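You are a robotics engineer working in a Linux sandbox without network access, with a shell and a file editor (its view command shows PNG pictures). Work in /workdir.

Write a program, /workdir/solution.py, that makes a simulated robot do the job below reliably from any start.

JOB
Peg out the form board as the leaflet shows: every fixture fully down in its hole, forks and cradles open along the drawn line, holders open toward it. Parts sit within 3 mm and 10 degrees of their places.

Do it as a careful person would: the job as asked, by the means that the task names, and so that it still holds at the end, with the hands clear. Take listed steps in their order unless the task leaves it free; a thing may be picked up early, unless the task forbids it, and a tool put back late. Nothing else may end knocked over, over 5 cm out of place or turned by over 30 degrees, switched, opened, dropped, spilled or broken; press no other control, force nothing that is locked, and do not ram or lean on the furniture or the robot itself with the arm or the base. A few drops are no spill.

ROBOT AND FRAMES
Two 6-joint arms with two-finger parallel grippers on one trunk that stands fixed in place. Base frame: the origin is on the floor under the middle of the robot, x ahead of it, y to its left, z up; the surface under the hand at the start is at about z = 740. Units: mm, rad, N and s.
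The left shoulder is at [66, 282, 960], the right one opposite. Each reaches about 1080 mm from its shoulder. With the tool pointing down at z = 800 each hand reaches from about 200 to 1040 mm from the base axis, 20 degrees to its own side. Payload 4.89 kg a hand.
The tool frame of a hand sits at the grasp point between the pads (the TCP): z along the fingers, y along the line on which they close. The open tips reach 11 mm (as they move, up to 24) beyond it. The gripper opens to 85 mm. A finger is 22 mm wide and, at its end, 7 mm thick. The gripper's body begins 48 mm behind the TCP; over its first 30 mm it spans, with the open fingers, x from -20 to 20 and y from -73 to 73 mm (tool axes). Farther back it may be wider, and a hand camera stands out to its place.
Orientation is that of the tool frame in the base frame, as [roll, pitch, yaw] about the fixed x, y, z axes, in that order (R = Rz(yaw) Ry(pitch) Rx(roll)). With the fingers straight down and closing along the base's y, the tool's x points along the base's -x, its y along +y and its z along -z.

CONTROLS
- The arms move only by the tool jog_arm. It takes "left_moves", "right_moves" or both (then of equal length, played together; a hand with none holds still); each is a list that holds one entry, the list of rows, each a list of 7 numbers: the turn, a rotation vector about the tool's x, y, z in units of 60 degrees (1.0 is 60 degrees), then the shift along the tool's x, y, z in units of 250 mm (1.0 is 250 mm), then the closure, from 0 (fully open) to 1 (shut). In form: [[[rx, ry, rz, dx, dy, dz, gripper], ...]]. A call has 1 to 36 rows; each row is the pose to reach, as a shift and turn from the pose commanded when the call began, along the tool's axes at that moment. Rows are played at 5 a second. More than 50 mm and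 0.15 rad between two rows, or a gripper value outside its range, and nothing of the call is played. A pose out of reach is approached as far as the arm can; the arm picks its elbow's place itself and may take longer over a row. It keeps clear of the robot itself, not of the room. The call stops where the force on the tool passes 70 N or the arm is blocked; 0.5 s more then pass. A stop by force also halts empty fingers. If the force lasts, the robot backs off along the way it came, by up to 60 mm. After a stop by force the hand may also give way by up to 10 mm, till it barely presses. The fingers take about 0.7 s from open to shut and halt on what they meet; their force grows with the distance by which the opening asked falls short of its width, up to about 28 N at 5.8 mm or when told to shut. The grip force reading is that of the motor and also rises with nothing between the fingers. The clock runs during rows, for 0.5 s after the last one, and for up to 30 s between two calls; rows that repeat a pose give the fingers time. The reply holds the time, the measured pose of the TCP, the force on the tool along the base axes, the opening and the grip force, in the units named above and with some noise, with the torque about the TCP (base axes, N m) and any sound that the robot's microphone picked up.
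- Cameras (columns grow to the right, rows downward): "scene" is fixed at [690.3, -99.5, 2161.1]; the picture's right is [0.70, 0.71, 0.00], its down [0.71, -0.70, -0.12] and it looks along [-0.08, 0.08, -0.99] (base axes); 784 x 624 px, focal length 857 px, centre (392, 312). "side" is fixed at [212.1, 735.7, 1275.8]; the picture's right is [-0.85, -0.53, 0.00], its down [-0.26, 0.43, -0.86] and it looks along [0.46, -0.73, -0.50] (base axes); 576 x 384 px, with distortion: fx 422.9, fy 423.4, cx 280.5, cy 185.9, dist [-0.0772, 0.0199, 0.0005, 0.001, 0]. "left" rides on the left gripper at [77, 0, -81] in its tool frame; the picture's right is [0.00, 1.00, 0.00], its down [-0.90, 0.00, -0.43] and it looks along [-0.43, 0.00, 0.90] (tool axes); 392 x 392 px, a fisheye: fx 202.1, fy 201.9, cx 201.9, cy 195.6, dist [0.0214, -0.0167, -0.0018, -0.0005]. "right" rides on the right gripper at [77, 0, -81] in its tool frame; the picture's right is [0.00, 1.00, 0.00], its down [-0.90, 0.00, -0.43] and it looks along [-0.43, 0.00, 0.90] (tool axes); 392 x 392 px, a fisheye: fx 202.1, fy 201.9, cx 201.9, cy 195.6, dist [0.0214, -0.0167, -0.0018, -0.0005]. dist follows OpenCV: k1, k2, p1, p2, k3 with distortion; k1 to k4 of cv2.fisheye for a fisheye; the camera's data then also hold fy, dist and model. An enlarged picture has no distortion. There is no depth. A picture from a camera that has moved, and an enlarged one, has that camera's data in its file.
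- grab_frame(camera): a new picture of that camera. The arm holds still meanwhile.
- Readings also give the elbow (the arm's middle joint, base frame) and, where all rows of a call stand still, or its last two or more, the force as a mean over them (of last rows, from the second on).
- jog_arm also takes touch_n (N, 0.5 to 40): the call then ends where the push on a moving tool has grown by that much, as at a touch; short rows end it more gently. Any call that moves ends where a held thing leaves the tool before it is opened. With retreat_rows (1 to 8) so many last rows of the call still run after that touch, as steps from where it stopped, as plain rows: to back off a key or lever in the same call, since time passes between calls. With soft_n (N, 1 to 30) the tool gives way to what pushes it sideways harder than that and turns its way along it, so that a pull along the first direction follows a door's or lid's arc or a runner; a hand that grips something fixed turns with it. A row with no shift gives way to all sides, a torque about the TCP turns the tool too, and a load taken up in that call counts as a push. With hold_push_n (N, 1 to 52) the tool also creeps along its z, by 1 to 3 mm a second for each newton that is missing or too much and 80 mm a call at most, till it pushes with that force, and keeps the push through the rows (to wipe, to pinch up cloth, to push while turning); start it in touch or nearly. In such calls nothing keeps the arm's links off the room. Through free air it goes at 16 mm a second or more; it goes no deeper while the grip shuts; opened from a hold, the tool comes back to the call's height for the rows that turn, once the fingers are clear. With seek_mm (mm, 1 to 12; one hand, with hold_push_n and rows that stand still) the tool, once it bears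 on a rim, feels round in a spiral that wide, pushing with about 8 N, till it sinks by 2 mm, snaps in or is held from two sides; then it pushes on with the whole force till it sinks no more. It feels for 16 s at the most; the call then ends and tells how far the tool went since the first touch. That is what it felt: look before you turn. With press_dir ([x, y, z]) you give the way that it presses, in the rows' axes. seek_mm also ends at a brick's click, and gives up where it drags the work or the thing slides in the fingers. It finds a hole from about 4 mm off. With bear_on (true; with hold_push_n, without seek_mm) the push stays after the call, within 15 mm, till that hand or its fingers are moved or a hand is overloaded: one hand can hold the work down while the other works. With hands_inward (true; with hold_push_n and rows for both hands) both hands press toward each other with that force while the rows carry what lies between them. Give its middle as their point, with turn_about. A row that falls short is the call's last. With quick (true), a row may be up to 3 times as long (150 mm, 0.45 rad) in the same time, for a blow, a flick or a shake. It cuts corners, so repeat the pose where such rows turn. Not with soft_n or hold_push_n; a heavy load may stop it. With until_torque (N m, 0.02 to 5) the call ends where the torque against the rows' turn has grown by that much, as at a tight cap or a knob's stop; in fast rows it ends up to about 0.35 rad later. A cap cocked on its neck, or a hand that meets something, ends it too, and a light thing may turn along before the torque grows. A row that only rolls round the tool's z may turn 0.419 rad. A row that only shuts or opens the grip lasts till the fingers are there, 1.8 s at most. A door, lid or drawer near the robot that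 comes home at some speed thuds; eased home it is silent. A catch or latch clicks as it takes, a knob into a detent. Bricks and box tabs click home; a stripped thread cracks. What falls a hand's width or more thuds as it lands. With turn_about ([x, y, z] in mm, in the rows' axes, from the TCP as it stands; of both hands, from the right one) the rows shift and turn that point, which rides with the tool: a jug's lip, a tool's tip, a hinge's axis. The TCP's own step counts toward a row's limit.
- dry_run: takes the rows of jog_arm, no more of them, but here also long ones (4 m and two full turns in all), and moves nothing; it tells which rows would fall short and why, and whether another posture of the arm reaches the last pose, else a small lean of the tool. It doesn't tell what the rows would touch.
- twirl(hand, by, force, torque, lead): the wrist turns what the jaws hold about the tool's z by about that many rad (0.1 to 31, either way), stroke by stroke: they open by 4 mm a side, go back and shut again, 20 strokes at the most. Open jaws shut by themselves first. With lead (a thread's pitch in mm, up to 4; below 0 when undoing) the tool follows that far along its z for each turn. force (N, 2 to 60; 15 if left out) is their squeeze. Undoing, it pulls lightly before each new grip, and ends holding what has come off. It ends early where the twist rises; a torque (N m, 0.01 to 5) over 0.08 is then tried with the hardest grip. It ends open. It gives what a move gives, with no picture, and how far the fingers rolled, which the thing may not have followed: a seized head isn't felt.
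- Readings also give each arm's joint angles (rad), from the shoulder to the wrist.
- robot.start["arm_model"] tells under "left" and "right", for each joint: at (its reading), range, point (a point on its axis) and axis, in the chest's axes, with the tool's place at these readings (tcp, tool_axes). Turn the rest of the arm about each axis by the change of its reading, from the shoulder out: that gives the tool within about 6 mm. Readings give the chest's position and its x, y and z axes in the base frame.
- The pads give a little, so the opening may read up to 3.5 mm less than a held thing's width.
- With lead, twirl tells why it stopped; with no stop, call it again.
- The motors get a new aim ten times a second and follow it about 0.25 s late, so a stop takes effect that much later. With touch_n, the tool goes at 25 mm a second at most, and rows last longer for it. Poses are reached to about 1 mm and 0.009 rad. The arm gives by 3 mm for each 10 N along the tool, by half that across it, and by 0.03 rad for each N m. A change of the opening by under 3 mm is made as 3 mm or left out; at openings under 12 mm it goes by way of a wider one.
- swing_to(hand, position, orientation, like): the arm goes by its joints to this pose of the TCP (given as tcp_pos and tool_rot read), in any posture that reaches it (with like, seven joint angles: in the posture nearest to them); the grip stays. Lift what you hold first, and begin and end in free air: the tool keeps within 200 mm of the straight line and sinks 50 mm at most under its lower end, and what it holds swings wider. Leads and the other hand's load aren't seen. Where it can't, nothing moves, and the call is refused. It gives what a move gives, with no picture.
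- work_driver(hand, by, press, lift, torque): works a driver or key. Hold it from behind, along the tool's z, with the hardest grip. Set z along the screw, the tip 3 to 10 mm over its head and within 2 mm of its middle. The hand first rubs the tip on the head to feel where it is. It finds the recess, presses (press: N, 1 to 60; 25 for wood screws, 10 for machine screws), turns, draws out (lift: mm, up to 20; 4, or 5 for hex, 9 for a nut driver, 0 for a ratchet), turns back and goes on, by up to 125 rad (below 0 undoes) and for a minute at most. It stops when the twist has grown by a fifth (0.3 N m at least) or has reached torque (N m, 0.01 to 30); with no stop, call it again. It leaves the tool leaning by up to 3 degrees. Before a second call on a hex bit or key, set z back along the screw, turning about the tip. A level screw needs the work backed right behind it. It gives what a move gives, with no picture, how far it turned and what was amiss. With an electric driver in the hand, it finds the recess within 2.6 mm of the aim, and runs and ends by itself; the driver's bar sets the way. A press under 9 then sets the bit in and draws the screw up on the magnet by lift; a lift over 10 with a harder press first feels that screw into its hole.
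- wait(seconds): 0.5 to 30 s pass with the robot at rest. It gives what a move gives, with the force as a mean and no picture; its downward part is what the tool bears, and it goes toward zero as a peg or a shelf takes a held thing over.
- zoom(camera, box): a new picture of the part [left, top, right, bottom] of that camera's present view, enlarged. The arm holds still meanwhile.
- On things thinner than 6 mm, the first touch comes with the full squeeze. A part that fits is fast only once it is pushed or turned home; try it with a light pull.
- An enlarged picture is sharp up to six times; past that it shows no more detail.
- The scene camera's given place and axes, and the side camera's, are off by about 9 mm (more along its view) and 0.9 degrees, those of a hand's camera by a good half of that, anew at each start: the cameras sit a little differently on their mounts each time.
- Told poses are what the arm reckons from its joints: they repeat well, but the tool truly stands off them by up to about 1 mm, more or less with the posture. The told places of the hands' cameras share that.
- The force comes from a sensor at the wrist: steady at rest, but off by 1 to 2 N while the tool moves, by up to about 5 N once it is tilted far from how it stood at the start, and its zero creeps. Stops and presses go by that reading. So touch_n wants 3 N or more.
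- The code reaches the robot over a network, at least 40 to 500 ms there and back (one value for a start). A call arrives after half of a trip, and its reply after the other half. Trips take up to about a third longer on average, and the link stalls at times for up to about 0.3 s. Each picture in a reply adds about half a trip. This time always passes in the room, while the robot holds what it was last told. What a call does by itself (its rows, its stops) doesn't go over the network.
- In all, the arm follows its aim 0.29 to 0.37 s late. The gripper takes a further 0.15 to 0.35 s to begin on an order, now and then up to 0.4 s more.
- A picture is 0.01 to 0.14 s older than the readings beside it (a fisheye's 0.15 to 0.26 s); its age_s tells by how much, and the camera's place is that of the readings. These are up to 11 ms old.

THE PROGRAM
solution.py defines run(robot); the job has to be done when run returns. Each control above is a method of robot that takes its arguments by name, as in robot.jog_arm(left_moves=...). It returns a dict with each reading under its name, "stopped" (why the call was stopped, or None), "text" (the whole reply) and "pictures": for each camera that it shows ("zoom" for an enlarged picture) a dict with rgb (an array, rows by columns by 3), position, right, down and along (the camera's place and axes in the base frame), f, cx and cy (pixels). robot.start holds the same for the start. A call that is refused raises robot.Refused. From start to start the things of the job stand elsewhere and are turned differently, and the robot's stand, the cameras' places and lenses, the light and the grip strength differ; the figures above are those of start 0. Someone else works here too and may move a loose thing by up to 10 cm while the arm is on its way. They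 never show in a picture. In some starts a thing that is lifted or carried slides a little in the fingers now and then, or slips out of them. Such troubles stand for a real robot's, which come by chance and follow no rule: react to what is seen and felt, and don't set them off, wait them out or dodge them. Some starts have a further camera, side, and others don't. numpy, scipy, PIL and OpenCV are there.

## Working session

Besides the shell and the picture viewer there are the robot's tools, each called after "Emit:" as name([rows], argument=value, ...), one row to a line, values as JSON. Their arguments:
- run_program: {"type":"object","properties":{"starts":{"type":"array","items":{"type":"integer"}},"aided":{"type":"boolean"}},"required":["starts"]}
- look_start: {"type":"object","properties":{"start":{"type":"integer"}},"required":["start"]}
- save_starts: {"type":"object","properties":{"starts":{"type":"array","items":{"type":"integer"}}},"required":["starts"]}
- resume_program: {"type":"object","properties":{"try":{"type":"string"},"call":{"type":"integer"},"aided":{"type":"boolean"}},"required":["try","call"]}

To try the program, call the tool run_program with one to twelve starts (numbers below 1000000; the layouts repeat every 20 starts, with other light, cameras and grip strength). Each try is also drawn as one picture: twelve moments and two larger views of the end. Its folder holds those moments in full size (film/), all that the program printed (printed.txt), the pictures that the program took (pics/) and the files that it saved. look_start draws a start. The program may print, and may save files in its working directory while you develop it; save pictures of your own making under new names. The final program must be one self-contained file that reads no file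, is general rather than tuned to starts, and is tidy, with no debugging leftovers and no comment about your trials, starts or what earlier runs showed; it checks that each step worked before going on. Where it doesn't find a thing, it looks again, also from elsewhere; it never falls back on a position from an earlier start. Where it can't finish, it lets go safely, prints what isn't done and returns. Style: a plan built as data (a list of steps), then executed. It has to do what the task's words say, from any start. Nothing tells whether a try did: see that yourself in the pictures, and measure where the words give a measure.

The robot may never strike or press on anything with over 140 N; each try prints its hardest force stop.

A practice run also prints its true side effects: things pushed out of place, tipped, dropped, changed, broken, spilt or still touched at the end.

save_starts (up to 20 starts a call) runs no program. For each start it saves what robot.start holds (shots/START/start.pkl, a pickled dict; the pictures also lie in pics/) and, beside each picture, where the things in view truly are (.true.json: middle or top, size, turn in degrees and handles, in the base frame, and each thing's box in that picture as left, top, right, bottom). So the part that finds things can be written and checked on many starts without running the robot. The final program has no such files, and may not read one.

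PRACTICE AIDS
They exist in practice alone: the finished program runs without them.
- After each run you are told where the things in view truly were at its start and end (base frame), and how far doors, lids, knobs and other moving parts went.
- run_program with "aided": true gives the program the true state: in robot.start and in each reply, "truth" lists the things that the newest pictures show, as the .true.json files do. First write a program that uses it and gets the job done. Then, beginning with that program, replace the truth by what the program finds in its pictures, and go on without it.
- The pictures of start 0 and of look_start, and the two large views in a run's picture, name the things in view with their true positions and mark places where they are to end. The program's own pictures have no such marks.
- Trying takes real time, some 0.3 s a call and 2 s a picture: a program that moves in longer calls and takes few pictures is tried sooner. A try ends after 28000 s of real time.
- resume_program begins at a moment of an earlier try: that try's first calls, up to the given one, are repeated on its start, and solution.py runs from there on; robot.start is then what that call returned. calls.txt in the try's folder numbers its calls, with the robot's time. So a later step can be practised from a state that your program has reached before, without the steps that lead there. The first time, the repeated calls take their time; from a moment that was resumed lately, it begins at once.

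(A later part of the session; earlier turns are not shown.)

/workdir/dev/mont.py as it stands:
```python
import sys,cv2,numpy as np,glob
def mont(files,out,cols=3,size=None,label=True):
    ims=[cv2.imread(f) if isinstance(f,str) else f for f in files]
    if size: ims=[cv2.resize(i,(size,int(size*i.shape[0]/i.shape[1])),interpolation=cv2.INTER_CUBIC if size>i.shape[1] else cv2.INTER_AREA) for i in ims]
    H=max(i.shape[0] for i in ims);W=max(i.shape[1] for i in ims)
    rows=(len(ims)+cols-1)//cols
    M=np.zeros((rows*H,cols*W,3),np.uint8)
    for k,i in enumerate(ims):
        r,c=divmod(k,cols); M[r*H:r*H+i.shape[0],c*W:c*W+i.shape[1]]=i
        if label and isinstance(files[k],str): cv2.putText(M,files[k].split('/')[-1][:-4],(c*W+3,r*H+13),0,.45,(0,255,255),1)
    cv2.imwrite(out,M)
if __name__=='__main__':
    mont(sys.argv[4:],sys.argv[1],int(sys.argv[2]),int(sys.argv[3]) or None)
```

```bash
cd /workdir/; ls runs/005_start0; head -34 runs/005_start0/log.txt | cut -c1-125; grep -c . runs/005_start0/log.txt; grep TEXT runs/005_start0/log.txt | head
```

```text
calls.txt
film
film.png
log.txt
pics
pics.pkl
printed.txt
solution.py
go right [ 450. -450. 1000.] err [-0.3  0.6 -0.2] [ 0.09 -0.23  0.03] None t 2.0 F [0.3, 0.0, 0.0] w 85.3 0.1
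go left [640. 100. 830.] err [-0.3 -0.4 -0.4] [0.09 0.   0.02] None t 4.4 F [0.1, 0.0, -0.3] w 85.3 0.0
wait left [640. 100. 830.] err [-0.3 -0.2 -0.3] [-0.03 -0.    0.02] None t 5.6 F [0.1, 0.2, -0.5] w 85.3 0.0
wait left [640. 100. 830.] err [-0.3 -0.2 -0.3] [-0.03 -0.    0.02] None t 6.7 F [0.0, 0.2, -0.3] w 85.3 0.1
go left [640. 100. 830.] err [-0.3 -0.3 -0.3] [-0.03 -0.    0.02] None t 7.7 F [0.0, 0.0, -0.1] w 85.3 0.1
go left [640. 100. 830.] err [-0.3 -0.3 -0.3] [-0.03 -0.    0.02] None t 8.7 F [-0.2, 0.2, -0.1] w 85.3 0.0
go left [640.3 100.  830. ] err [-0.6 -0.2 -0.3] [-0.03 -0.    0.02] None t 9.7 F [-0.2, 0.2, -0.1] w 85.3 0.0
go left [640.6 100.  830. ] err [-0.9 -0.2 -0.3] [-0.03 -0.    0.02] None t 10.6 F [-0.1, 0.4, 0.0] w 85.3 0.0
go left [640.9 100.  830. ] err [ 0.1 -0.2 -0.3] [-0.03 -0.    0.02] None t 11.7 F [-0.2, -0.2, -0.2] w 85.3 0.1
go left [641.2 100.  830. ] err [-0.2 -0.2 -0.2] [-0.03 -0.    0.02] None t 12.7 F [-0.4, 0.4, -0.1] w 85.3 0.0
go left [641.5 100.  830. ] err [-0.5 -0.2 -0.2] [-0.03 -0.    0.02] None t 13.7 F [-0.3, 0.2, -0.1] w 85.3 0.0
go left [642. 100. 830.] err [-1.  -0.2 -0.2] [-0.03 -0.    0.02] None t 14.7 F [-0.3, 0.0, -0.3] w 85.3 0.2
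go left [641.5 100.  830. ] err [-0.5 -0.3 -0.2] [-0.03 -0.    0.02] None t 15.7 F [-0.3, 0.2, -0.2] w 85.3 0.0
go left [641. 100. 830.] err [ 0.  -0.3 -0.2] [-0.03 -0.    0.02] None t 16.7 F [-0.5, 0.3, -0.2] w 85.3 0.0
go left [640.5 100.  830. ] err [ 0.5 -0.2 -0.2] [-0.03 -0.    0.02] None t 17.7 F [-0.4, 0.2, 0.0] w 85.3 0.1
go left [640. 100. 830.] err [-0.5 -0.1 -0.2] [-0.03 -0.    0.02] None t 18.7 F [-0.2, -0.3, 0.0] w 85.3 0.1
go left [640.  100.5 830. ] err [-0.5 -0.6 -0.2] [-0.03 -0.    0.02] None t 19.7 F [-0.4, 0.0, -0.2] w 85.3 0.0
go left [640. 101. 830.] err [-0.5  0.3 -0.2] [-0.03 -0.    0.02] None t 20.7 F [0.1, -0.1, -0.3] w 85.3 0.2
go left [640.  101.5 830. ] err [-0.5 -0.1 -0.3] [-0.03 -0.    0.02] None t 21.7 F [-0.1, -0.2, -0.4] w 85.3 0.0
go left [640. 102. 830.] err [-0.5 -0.7 -0.2] [-0.03 -0.    0.02] None t 22.7 F [-0.1, -0.3, -0.2] w 85.3 0.1
go left [640. 101. 830.] err [-0.5  0.3 -0.2] [-0.03 -0.    0.02] None t 23.7 F [-0.2, -0.1, -0.3] w 85.3 0.1
go left [640. 100. 830.] err [-0.3  0.1 -0.2] [-0.03 -0.    0.02] None t 24.7 F [-0.3, 0.4, 0.1] w 85.3 0.0
go left [640. 100. 825.] err [-0.5 -0.2 -0.5] [-0.03 -0.    0.02] None t 25.7 F [-0.4, 0.1, 0.1] w 85.3 0.0
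go left [640. 100. 820.] err [ 0.  -0.1 -0.2] [-0.03 -0.    0.02] None t 26.8 F [-0.3, 0.4, 0.3] w 85.3 0.1
go left [640. 100. 815.] err [-0.3 -0.3 -0.4] [-0.03 -0.    0.02] None t 27.7 F [-0.5, 0.2, 0.0] w 85.3 0.1
go left [640. 100. 810.] err [-0.3 -0.2 -0.1] [-0.03 -0.    0.02] None t 28.7 F [-0.5, -0.1, -0.3] w 85.3 0.1
go left [640. 100. 805.] err [-0.2 -0.1 -0.1] [-0.03 -0.    0.02] None t 29.7 F [-0.1, 0.1, 0.3] w 85.3 0.1
go left [640. 100. 800.] err [-0.3 -0.3 -0.4] [-0.03 -0.    0.02] None t 30.8 F [-0.1, 0.5, -0.3] w 85.3 0.0
go left [640. 100. 830.] err [-0.6  0.1 -0.6] [-0.03 -0.    0.02] None t 31.8 F [-0.3, 0.2, -1.0] w 85.3 0.1
go left [640. 100. 800.] err [-0.3 -0.3  0.2] [-0.03 -0.    0.02] None t 32.8 F [-0.3, 0.3, -0.2] w 85.3 0.0
go left [640. 100. 830.] err [-0.7 -0.2 -0.5] [-0.03 -0.    0.02] None t 33.9 F [-0.2, 0.9, -0.3] w 85.3 0.0
wait left [640. 100. 830.] err [-0.5 -0.2 -0.4] [-0.03 -0.    0.02] None t 35.0 F [-0.1, 0.5, -0.5] w 85.3 0.0
go right [ 450. -450. 1000.] err [-0.2  0.3 -0.1] [-0.09 -0.11  0.03] None t 36.0 F [0.5, 0.1, 0.0] w 85.3 0.0
go left [695.7  10.  929.8] err [-0.75 -0.7   0.21] [ 0.09 -0.22 -0.06] None t 37.8 F [-0.1, 0.4, 0.6] w 85.3 0.0
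99
```

```bash
cd /workdir/dev; cat > t_cal.py <<'E'
import pickle,numpy as np,cv2
from scipy.spatial.transform import Rotation as Rot
from scipy.optimize import least_squares
P=pickle.load(open('../runs/005_start0/pics.pkl','rb'))
def told(d):
    R=np.array([d['right'],d['down'],d['along']]).T; u,s,v=np.linalg.svd(R); T=np.eye(4);T[:3,:3]=u@v;T[:3,3]=d['position'];return T
def se3(x):
    T=np.eye(4);T[:3,:3]=Rot.from_rotvec(x[3:6]).as_matrix();T[:3,3]=x[:3];return T
def proj(d,T,X,k=1,o=.5):
    c=(X-T[:3,3])@T[:3,:3]; return c[:,:2]/c[:,2:]*d['f']*k+[d['cx']-o,d['cy']-o]
if __name__=='__main__':
  print(P[0]['keys'])
  for h in('left','right'):
    M=[]
    for d in P:
        if d['hand']==h:
            p,R=d['tool'];T=np.eye(4);T[:3,:3]=R;T[:3,3]=p; m=np.linalg.inv(T)@told(d); M.append(np.r_[m[:3,3],np.degrees(Rot.from_matrix(m[:3,:3]).as_euler('xyz'))])
    print(h,np.median(M,0).round(2),np.std(M,0).round(2))
  FIX={}
  for h in('left','right'):
    V=[d for d in P if d['hand']==h and d['tag']=='cal']
    g=np.array([(r-2,c-3.5) for r in range(5) for c in range(8)])
    x=np.r_[np.zeros(6),655,-20,758,0,0,0,45,45]
    def holes(x): return (se3(x[6:12])@np.c_[g*x[12:14],np.zeros(40),np.ones(40)].T).T[:,:3]
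    for it in range(3):
        obs=[];sz=[]
        for d in V:
            T=told(d)@se3(x[:6]);H=holes(x);gray=d['rgb'].astype(np.float32).mean(2)
            for i,hh in enumerate(H):
                s=np.arange(-16,16.01,.2);X,Y=np.meshgrid(s,s,indexing='ij')
                uv=proj(d,T,hh+np.c_[X.ravel(),Y.ravel(),0*X.ravel()]).astype(np.float32).reshape(len(s),len(s),2)
                if uv.min()<-15 or uv.max()>406: continue
                pa=cv2.remap(gray,uv,None,cv2.INTER_CUBIC,borderMode=cv2.BORDER_REPLICATE)
                bg=np.percentile(pa,70)
                if bg<120: continue
                m=cv2.morphologyEx((pa<bg*.72).astype(np.uint8),cv2.MORPH_OPEN,np.ones((28,28)))
                n,l,st,ce=cv2.connectedComponentsWithStats(m)
                if n!=2 or not 1500<st[1,4]<2900: continue
                a,b=int(ce[1][1]),int(ce[1][0])
                if min(a,b)<34 or max(a,b)>len(s)-35: continue
                e=[]
                for q,c0,c1 in((pa,a,b),(pa.T,b,a)):
                    pr=np.c_[q[:,c1-19:c1-11],q[:,c1+12:c1+20]].mean(1);gr=np.gradient(pr)
                    for sg in(-1,1):
                        w=np.arange(c0+sg*23-8,c0+sg*23+9);v=np.maximum(sg*gr[w],0)**3;e.append((w*v).sum()/v.sum()*.2-16)
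                sz.append((e[1]-e[0],e[3]-e[2]))
                obs.append((d,i,proj(d,T,hh+np.array([[(e[0]+e[1])/2,(e[2]+e[3])/2,0]]))[0]))
        def res(x):
            H=holes(x);F=se3(x[:6]);return np.concatenate([proj(d,told(d)@F,H[i:i+1])[0]-u for d,i,u in obs])
        r=least_squares(res,x,loss='soft_l1',x_scale='jac');x=r.x
    print(h,len(obs),'rms',r.fun.std().round(2),'fix',x[:3].round(2),np.degrees(x[3:6]).round(2),'board',x[6:9].round(2),np.degrees(x[9:12]).round(2),x[12:].round(3),'hole',np.median(sz,0).round(2))
    e=r.fun.reshape(-1,2)
    for d in V:
        k=[o[0] is d for o in obs];print('   ',sum(k),e[k].mean(0).round(2),e[k].std(0).round(2))
    FIX[h]=se3(x[:6])
  pickle.dump(FIX,open('fix005.pkl','wb'))
E
python3 t_cal.py; python3 - <<'E'
import pickle,sys
from mont import mont
P=pickle.load(open('/workdir/runs/005_start0/pics.pkl','rb'))
mont([d['rgb'][:,:,::-1] for d in P if d['tag'].startswith('geo')],'/tmp/a.png',8,240)
mont([d['rgb'][:,:,::-1] for d in P if d['tag'].startswith(('grip','wri'))],'/tmp/b.png',3,500)
E
```

```text
['stopped', 'text', '2.06 times; it has an f, cx and cy of its own', 'pictures']
left [ 7.723e+01  4.500e-01 -8.130e+01 -2.550e+01 -2.000e-02  8.997e+01] [0.22 0.42 0.26 0.04 0.07 0.03]
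right [ 7.606e+01 -8.900e-01 -8.125e+01 -2.550e+01 -3.000e-02  8.995e+01] [0.31 0.3  0.45 0.05 0.04 0.03]
left 173 rms 0.19 fix [-3.72 -1.52  7.22] [-0.1   0.24 -0.53] board [654.59 -18.77 757.82] [-0.07  0.    0.43] [43.814 43.805] hole [8.54 8.58]
    24 [-0.2   0.33] [0.06 0.06]
    26 [-0.26  0.03] [0.14 0.06]
    27 [ 0.12 -0.18] [0.15 0.11]
    25 [0.23 0.05] [0.13 0.07]
    23 [-0.03 -0.02] [0.04 0.05]
    23 [-0.08 -0.01] [0.06 0.06]
    25 [ 0.19 -0.17] [0.06 0.07]
right 164 rms 0.23 fix [ 2.98 -8.54 36.51] [-0.44 -0.17 -0.03] board [654.99 -25.69 758.44] [-0.02 -0.12  0.17] [38.912 38.906] hole [7.82 7.83]
    22 [0.01 0.03] [0.08 0.11]
    22 [-0.08 -0.02] [0.16 0.14]
    24 [0.3  0.05] [0.14 0.12]
    26 [0.44 0.15] [0.04 0.09]
    22 [-0.19 -0.13] [0.09 0.12]
    23 [-0.25  0.11] [0.16 0.11]
    25 [-0.26 -0.2 ] [0.08 0.09]
```

View /tmp/a.png

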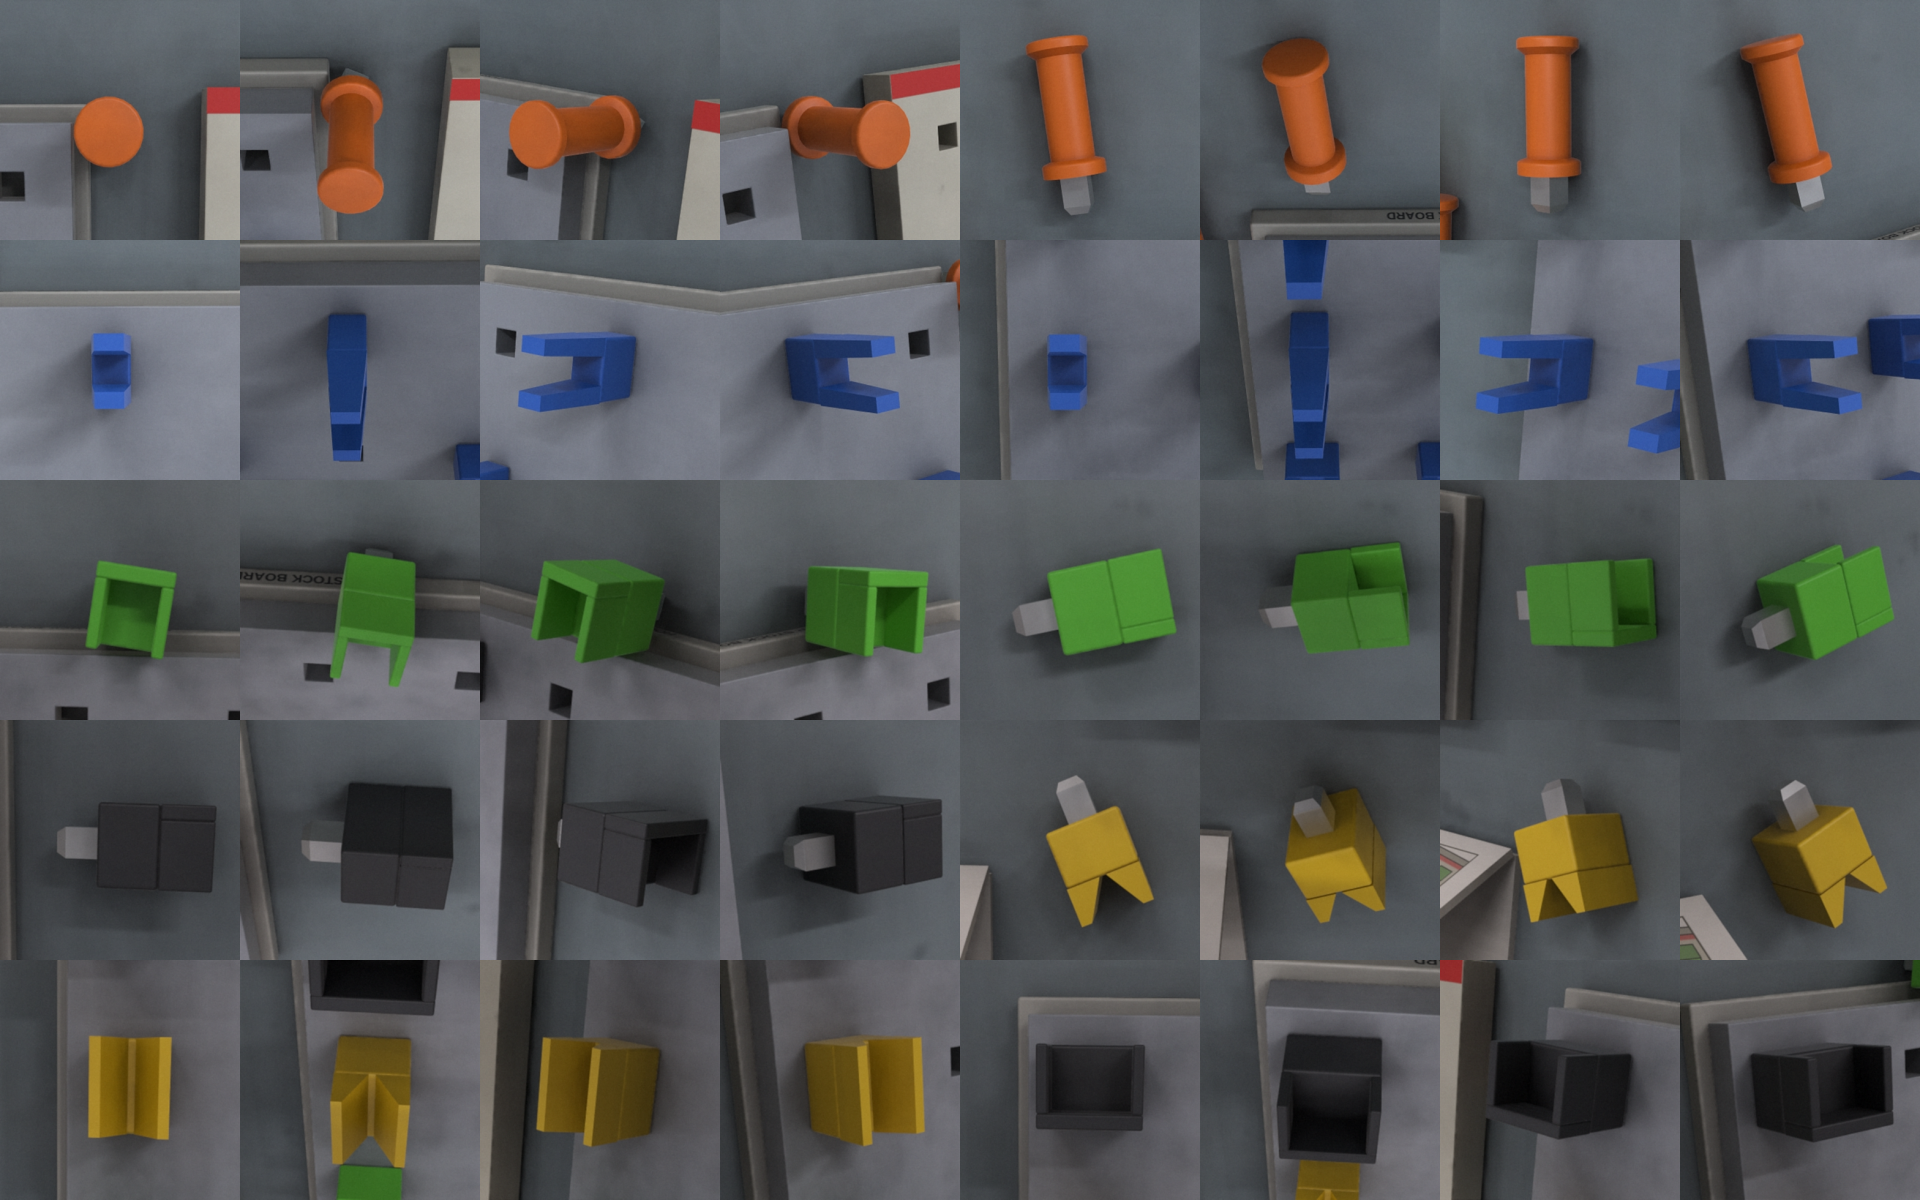

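View /tmp/b.png

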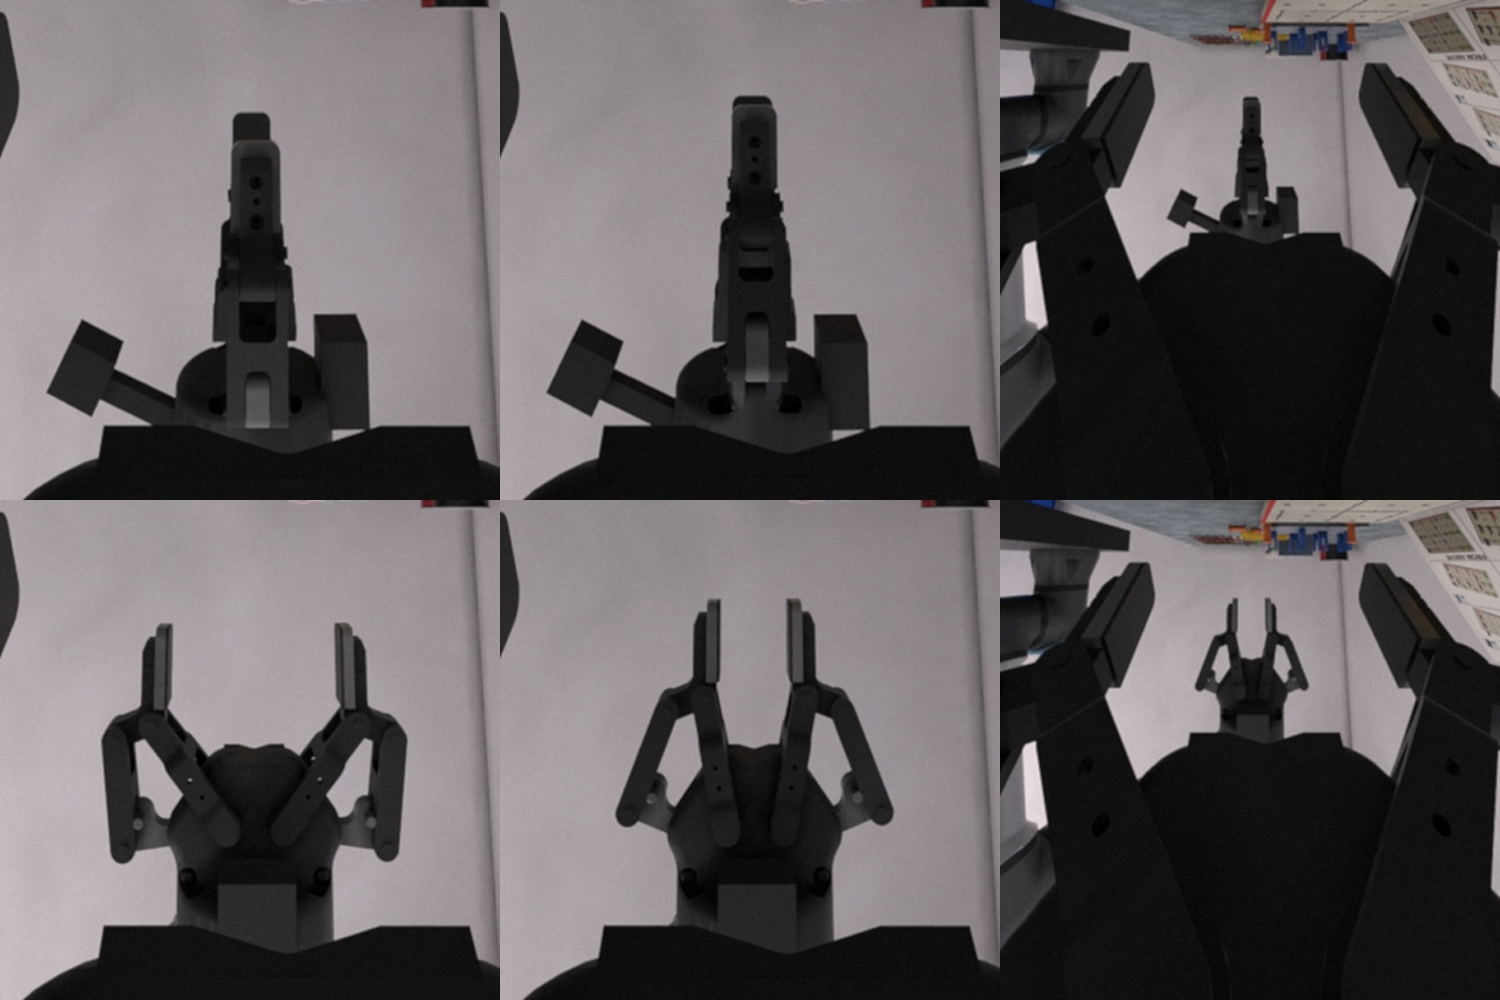

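```bash
cd /workdir/dev; cat > /tmp/t.py <<'E'
import sys; sys.path.insert(0,'/workdir/dev')
from t_cal import *
for i in range(0,20,3):
    s=pickle.load(open(f'../shots/{i}/start.pkl','rb'))
    o=[]
    for h in('left','right'):
        T=np.eye(4);T[:3,:3]=Rot.from_euler('xyz',s[h+'_tool_rot']).as_matrix();T[:3,3]=s[h+'_tcp_pos']
        d=s['pictures'][h];m=np.linalg.inv(T)@told(d);o.append(np.r_[m[:3,3],d['f'],d['cx'],d['cy']].round(1))
    print(i,*o)
for d in P[:14]:
    p,R=d['tool'];T=np.eye(4);T[:3,:3]=R;T[:3,3]=p; m=np.linalg.inv(T)@told(d); print(d['hand'],m[:3,3].round(1),(R@(m[:3,3]-[77,0,-81])).round(1))
print(s['pictures']['left'].keys())
E
python3 /tmp/t.py; sed -i 's/g\*x\[12:14\]/g*44/' t_cal.py; python3 t_cal.py | grep rms
cat > /tmp/t.py <<'E'
import sys; sys.path.insert(0,'/workdir/dev')
from t_cal import *
from mont import mont
FIX=pickle.load(open('fix005.pkl','rb'))
# outline of board in hole-grid units
d=P[0];T=told(d)@FIX['left']
xs=np.arange(-135,135,.25);ys=np.arange(-200,200,.25);X,Y=np.meshgrid(xs,ys,indexing='ij')
for d in (P[1],P[8]):
    T=told(d)@FIX[d['hand']]
    uv=proj(d,T,np.c_[655+X.ravel(),-20+Y.ravel(),758+0*X.ravel()]).astype(np.float32).reshape(*X.shape,2)
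    im=cv2.remap(d['rgb'],uv,None,cv2.INTER_CUBIC).astype(float)
    for nm,pr,ax in(('x',im[:,790:810,1].mean(1),xs),('y',im[610:630,:,1].mean(0),ys)):
        g=np.abs(np.gradient(pr));k=[i for i in range(2,len(g)-2) if g[i]>2.5 and g[i]==g[max(0,i-6):i+7].max()];print(d['hand'],nm,ax[k])
E
python3 /tmp/t.py
```

```text
0 [ 77.4   0.7 -81.  202.1 201.9 195.6] [ 76.   -0.8 -81.2 202.1 201.9 195.6]
3 [ 7.750e+01 -2.000e-01 -8.110e+01  2.021e+02  2.019e+02  1.956e+02] [ 7.570e+01  1.000e-01 -8.120e+01  2.021e+02  2.019e+02  1.956e+02]
6 [ 77.6  -0.3 -81.2 202.1 201.9 195.6] [ 75.7   0.8 -81.2 202.1 201.9 195.6]
9 [ 76.4  -0.5 -81.  202.1 201.9 195.6] [ 78.1   0.6 -81.2 202.1 201.9 195.6]
12 [ 76.6   0.6 -81.4 202.1 201.9 195.6] [ 76.9  -1.3 -81.4 202.1 201.9 195.6]
15 [ 7.660e+01 -2.000e-01 -8.120e+01  2.021e+02  2.019e+02  1.956e+02] [ 7.790e+01  2.000e-01 -8.130e+01  2.021e+02  2.019e+02  1.956e+02]
18 [ 76.2  -0.4 -81.  202.1 201.9 195.6] [ 78.3   0.8 -81.4 202.1 201.9 195.6]
left [ 77.1   0.8 -81. ] [-0.1  0.8  0. ]
left [ 77.4   0.7 -81.4] [-0.4  0.7  0.3]
left [ 77.1   1.1 -81.2] [-0.1  1.  -0.3]
left [ 77.    0.5 -81.1] [0.  0.5 0.3]
left [ 76.3   1.  -81.4] [-0.7  1.   0.3]
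left [ 77.6  -0.3 -81.3] [-0.4  0.5  0.3]
left [ 77.3   0.6 -81.2] [-0.3  0.6  0.1]
right [ 76.2  -0.8 -81.5] [ 0.9 -0.8  0.3]
right [ 76.1  -0.9 -81.5] [ 0.8 -0.9  0.7]
right [ 76.1  -0.7 -81. ] [ 1.  -0.7  0. ]
right [ 76.   -1.1 -81.7] [ 1.  -1.3 -0.1]
right [ 77.4  -0.9 -81.5] [ 0.7 -0.6  0.6]
right [ 75.7   0.4 -81.2] [ 0.8 -1.1  0.1]
right [ 75.8  -0.8 -81.1] [ 1.2 -0.8  0.1]
dict_keys(['position', 'right', 'down', 'along', 'f', 'cx', 'cy', 'fy', 'dist', 'model', 'age_s', 'rgb'])
left 173 rms 0.19 fix [-3.72 -1.32  6.1 ] [-0.1   0.24 -0.53] board [654.63 -18.9  757.82] [-0.07  0.    0.43] [45. 45.] hole [8.57 8.61]
right 179 rms 0.25 fix [ 3.27 -3.66  6.4 ] [-0.47 -0.14 -0.08] board [656.17 -22.36 758.6 ] [-0.   -0.13  0.22] [45. 45.] hole [8.84 8.87]
left x [-121.75 -115.   -112.75 -105.     -1.75    1.25  111.75]
left y [-105.    -66.    -63.5    22.25   24.5   159.  ]
right x [-120.25 -113.5  -111.25 -103.25    0.25    3.25  114.75]
right y [-161.    -70.    -67.25   18.5    21.25  102.  ]
```

```bash
cd /workdir/dev; cat > /tmp/t.py <<'E'
import sys; sys.path.insert(0,'/workdir/dev')
from t_cal import *
from mont import mont
FIX=pickle.load(open('fix005.pkl','rb'))
out=[]
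for tag,ax in(('grip0_0.6',0),('grip90_0.6',1),('grip90_0',1)):
    d=[d for d in P if d['tag']==tag][0];T=told(d)@FIX['left'];p,R=d['other']
    a=np.arange(-110,125,.36) if ax==0 else np.arange(-5,90,.2);z=np.arange(-130,35,.36 if ax==0 else .2);Z,A=np.meshgrid(z,a,indexing='ij')
    L=np.zeros((A.size,3));L[:,ax]=A.ravel();L[:,2]=Z.ravel()
    if ax==1: L[:,0]=-11
    uv=proj(d,T,p+L@R.T).astype(np.float32).reshape(*A.shape,2)
    im=cv2.remap(d['rgb'][:,:,::-1].copy(),uv,None,cv2.INTER_CUBIC);im=(255*(im/255.)**.55).astype(np.uint8)
    st=a[1]-a[0]
    for v in range(-120,130,10):
        i=int((v-a[0])/st);j=int((v-z[0])/st)
        if 0<=i<im.shape[1]: im[::3,i]=(0,0,255); v%20==0 and cv2.putText(im,str(v),(i+1,10),0,.35,(0,255,255))
        if 0<=j<im.shape[0]: im[j,::3]=(0,0,255); v%20==0 and cv2.putText(im,str(v),(1,j),0,.35,(0,255,255))
    out.append(im);print(d['w'])
H=max(o.shape[0] for o in out)
cv2.imwrite('/tmp/a.png',np.hstack([np.pad(o,((0,H-o.shape[0]),(0,5),(0,0))) for o in out]))
E
python3 /tmp/t.py; tail -8 ../runs/005_start0/log.txt | cut -c1-150
```

```text
85.3
85.3
85.3
go right [520. -20. 900.] err [-0.5  0.5 -0.2] [-0.09  0.11 -0.21] None t 189.3 F [-0.2, 0.0, 0.6] w 85.3 0.1
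go left [520. 200. 860.] err [ -3.9   4.8 -14.9] [-3.11 -0.14  0.69] None t 192.7 F [-1.3, -1.5, 0.2] w 85.3 0.0
go right [520. -60. 900.] err [-0.4  0.5 -0.2] [ 0.09 -0.   -0.09] None t 194.1 F [-0.9, 0.1, 0.3] w 85.3 0.1
go right [520. -60. 900.] err [-0.4  0.6 -0.2] [-0.03  0.   -0.09] None t 195.9 F [-0.5, 0.4, 0.2] w 85.3 0.1
go right [520. -60. 900.] err [-0.4  0.6 -0.2] [-0.03  0.   -0.09] None t 198.7 F [-0.4, 0.4, 0.3] w 34.4 0.1
go right [520. -60. 900.] err [ 0.1  0.1 -0.3] [-0.11  0.09  0.22] None t 202.6 F [-0.4, -0.1, -0.2] w 34.4 0.1
go right [520. -60. 900.] err [ 0.   0.1 -0.2] [-0.11  0.09  0.22] None t 205.2 F [-0.4, 0.1, -0.2] w 85.3 0.0
go right [520. -60. 900.] err [ 0.1  0.1 -0.2] [-0.11  0.09  0.22] None t 207.8 F [-0.3, -0.1, -0.3] w 34.4 0.0
```

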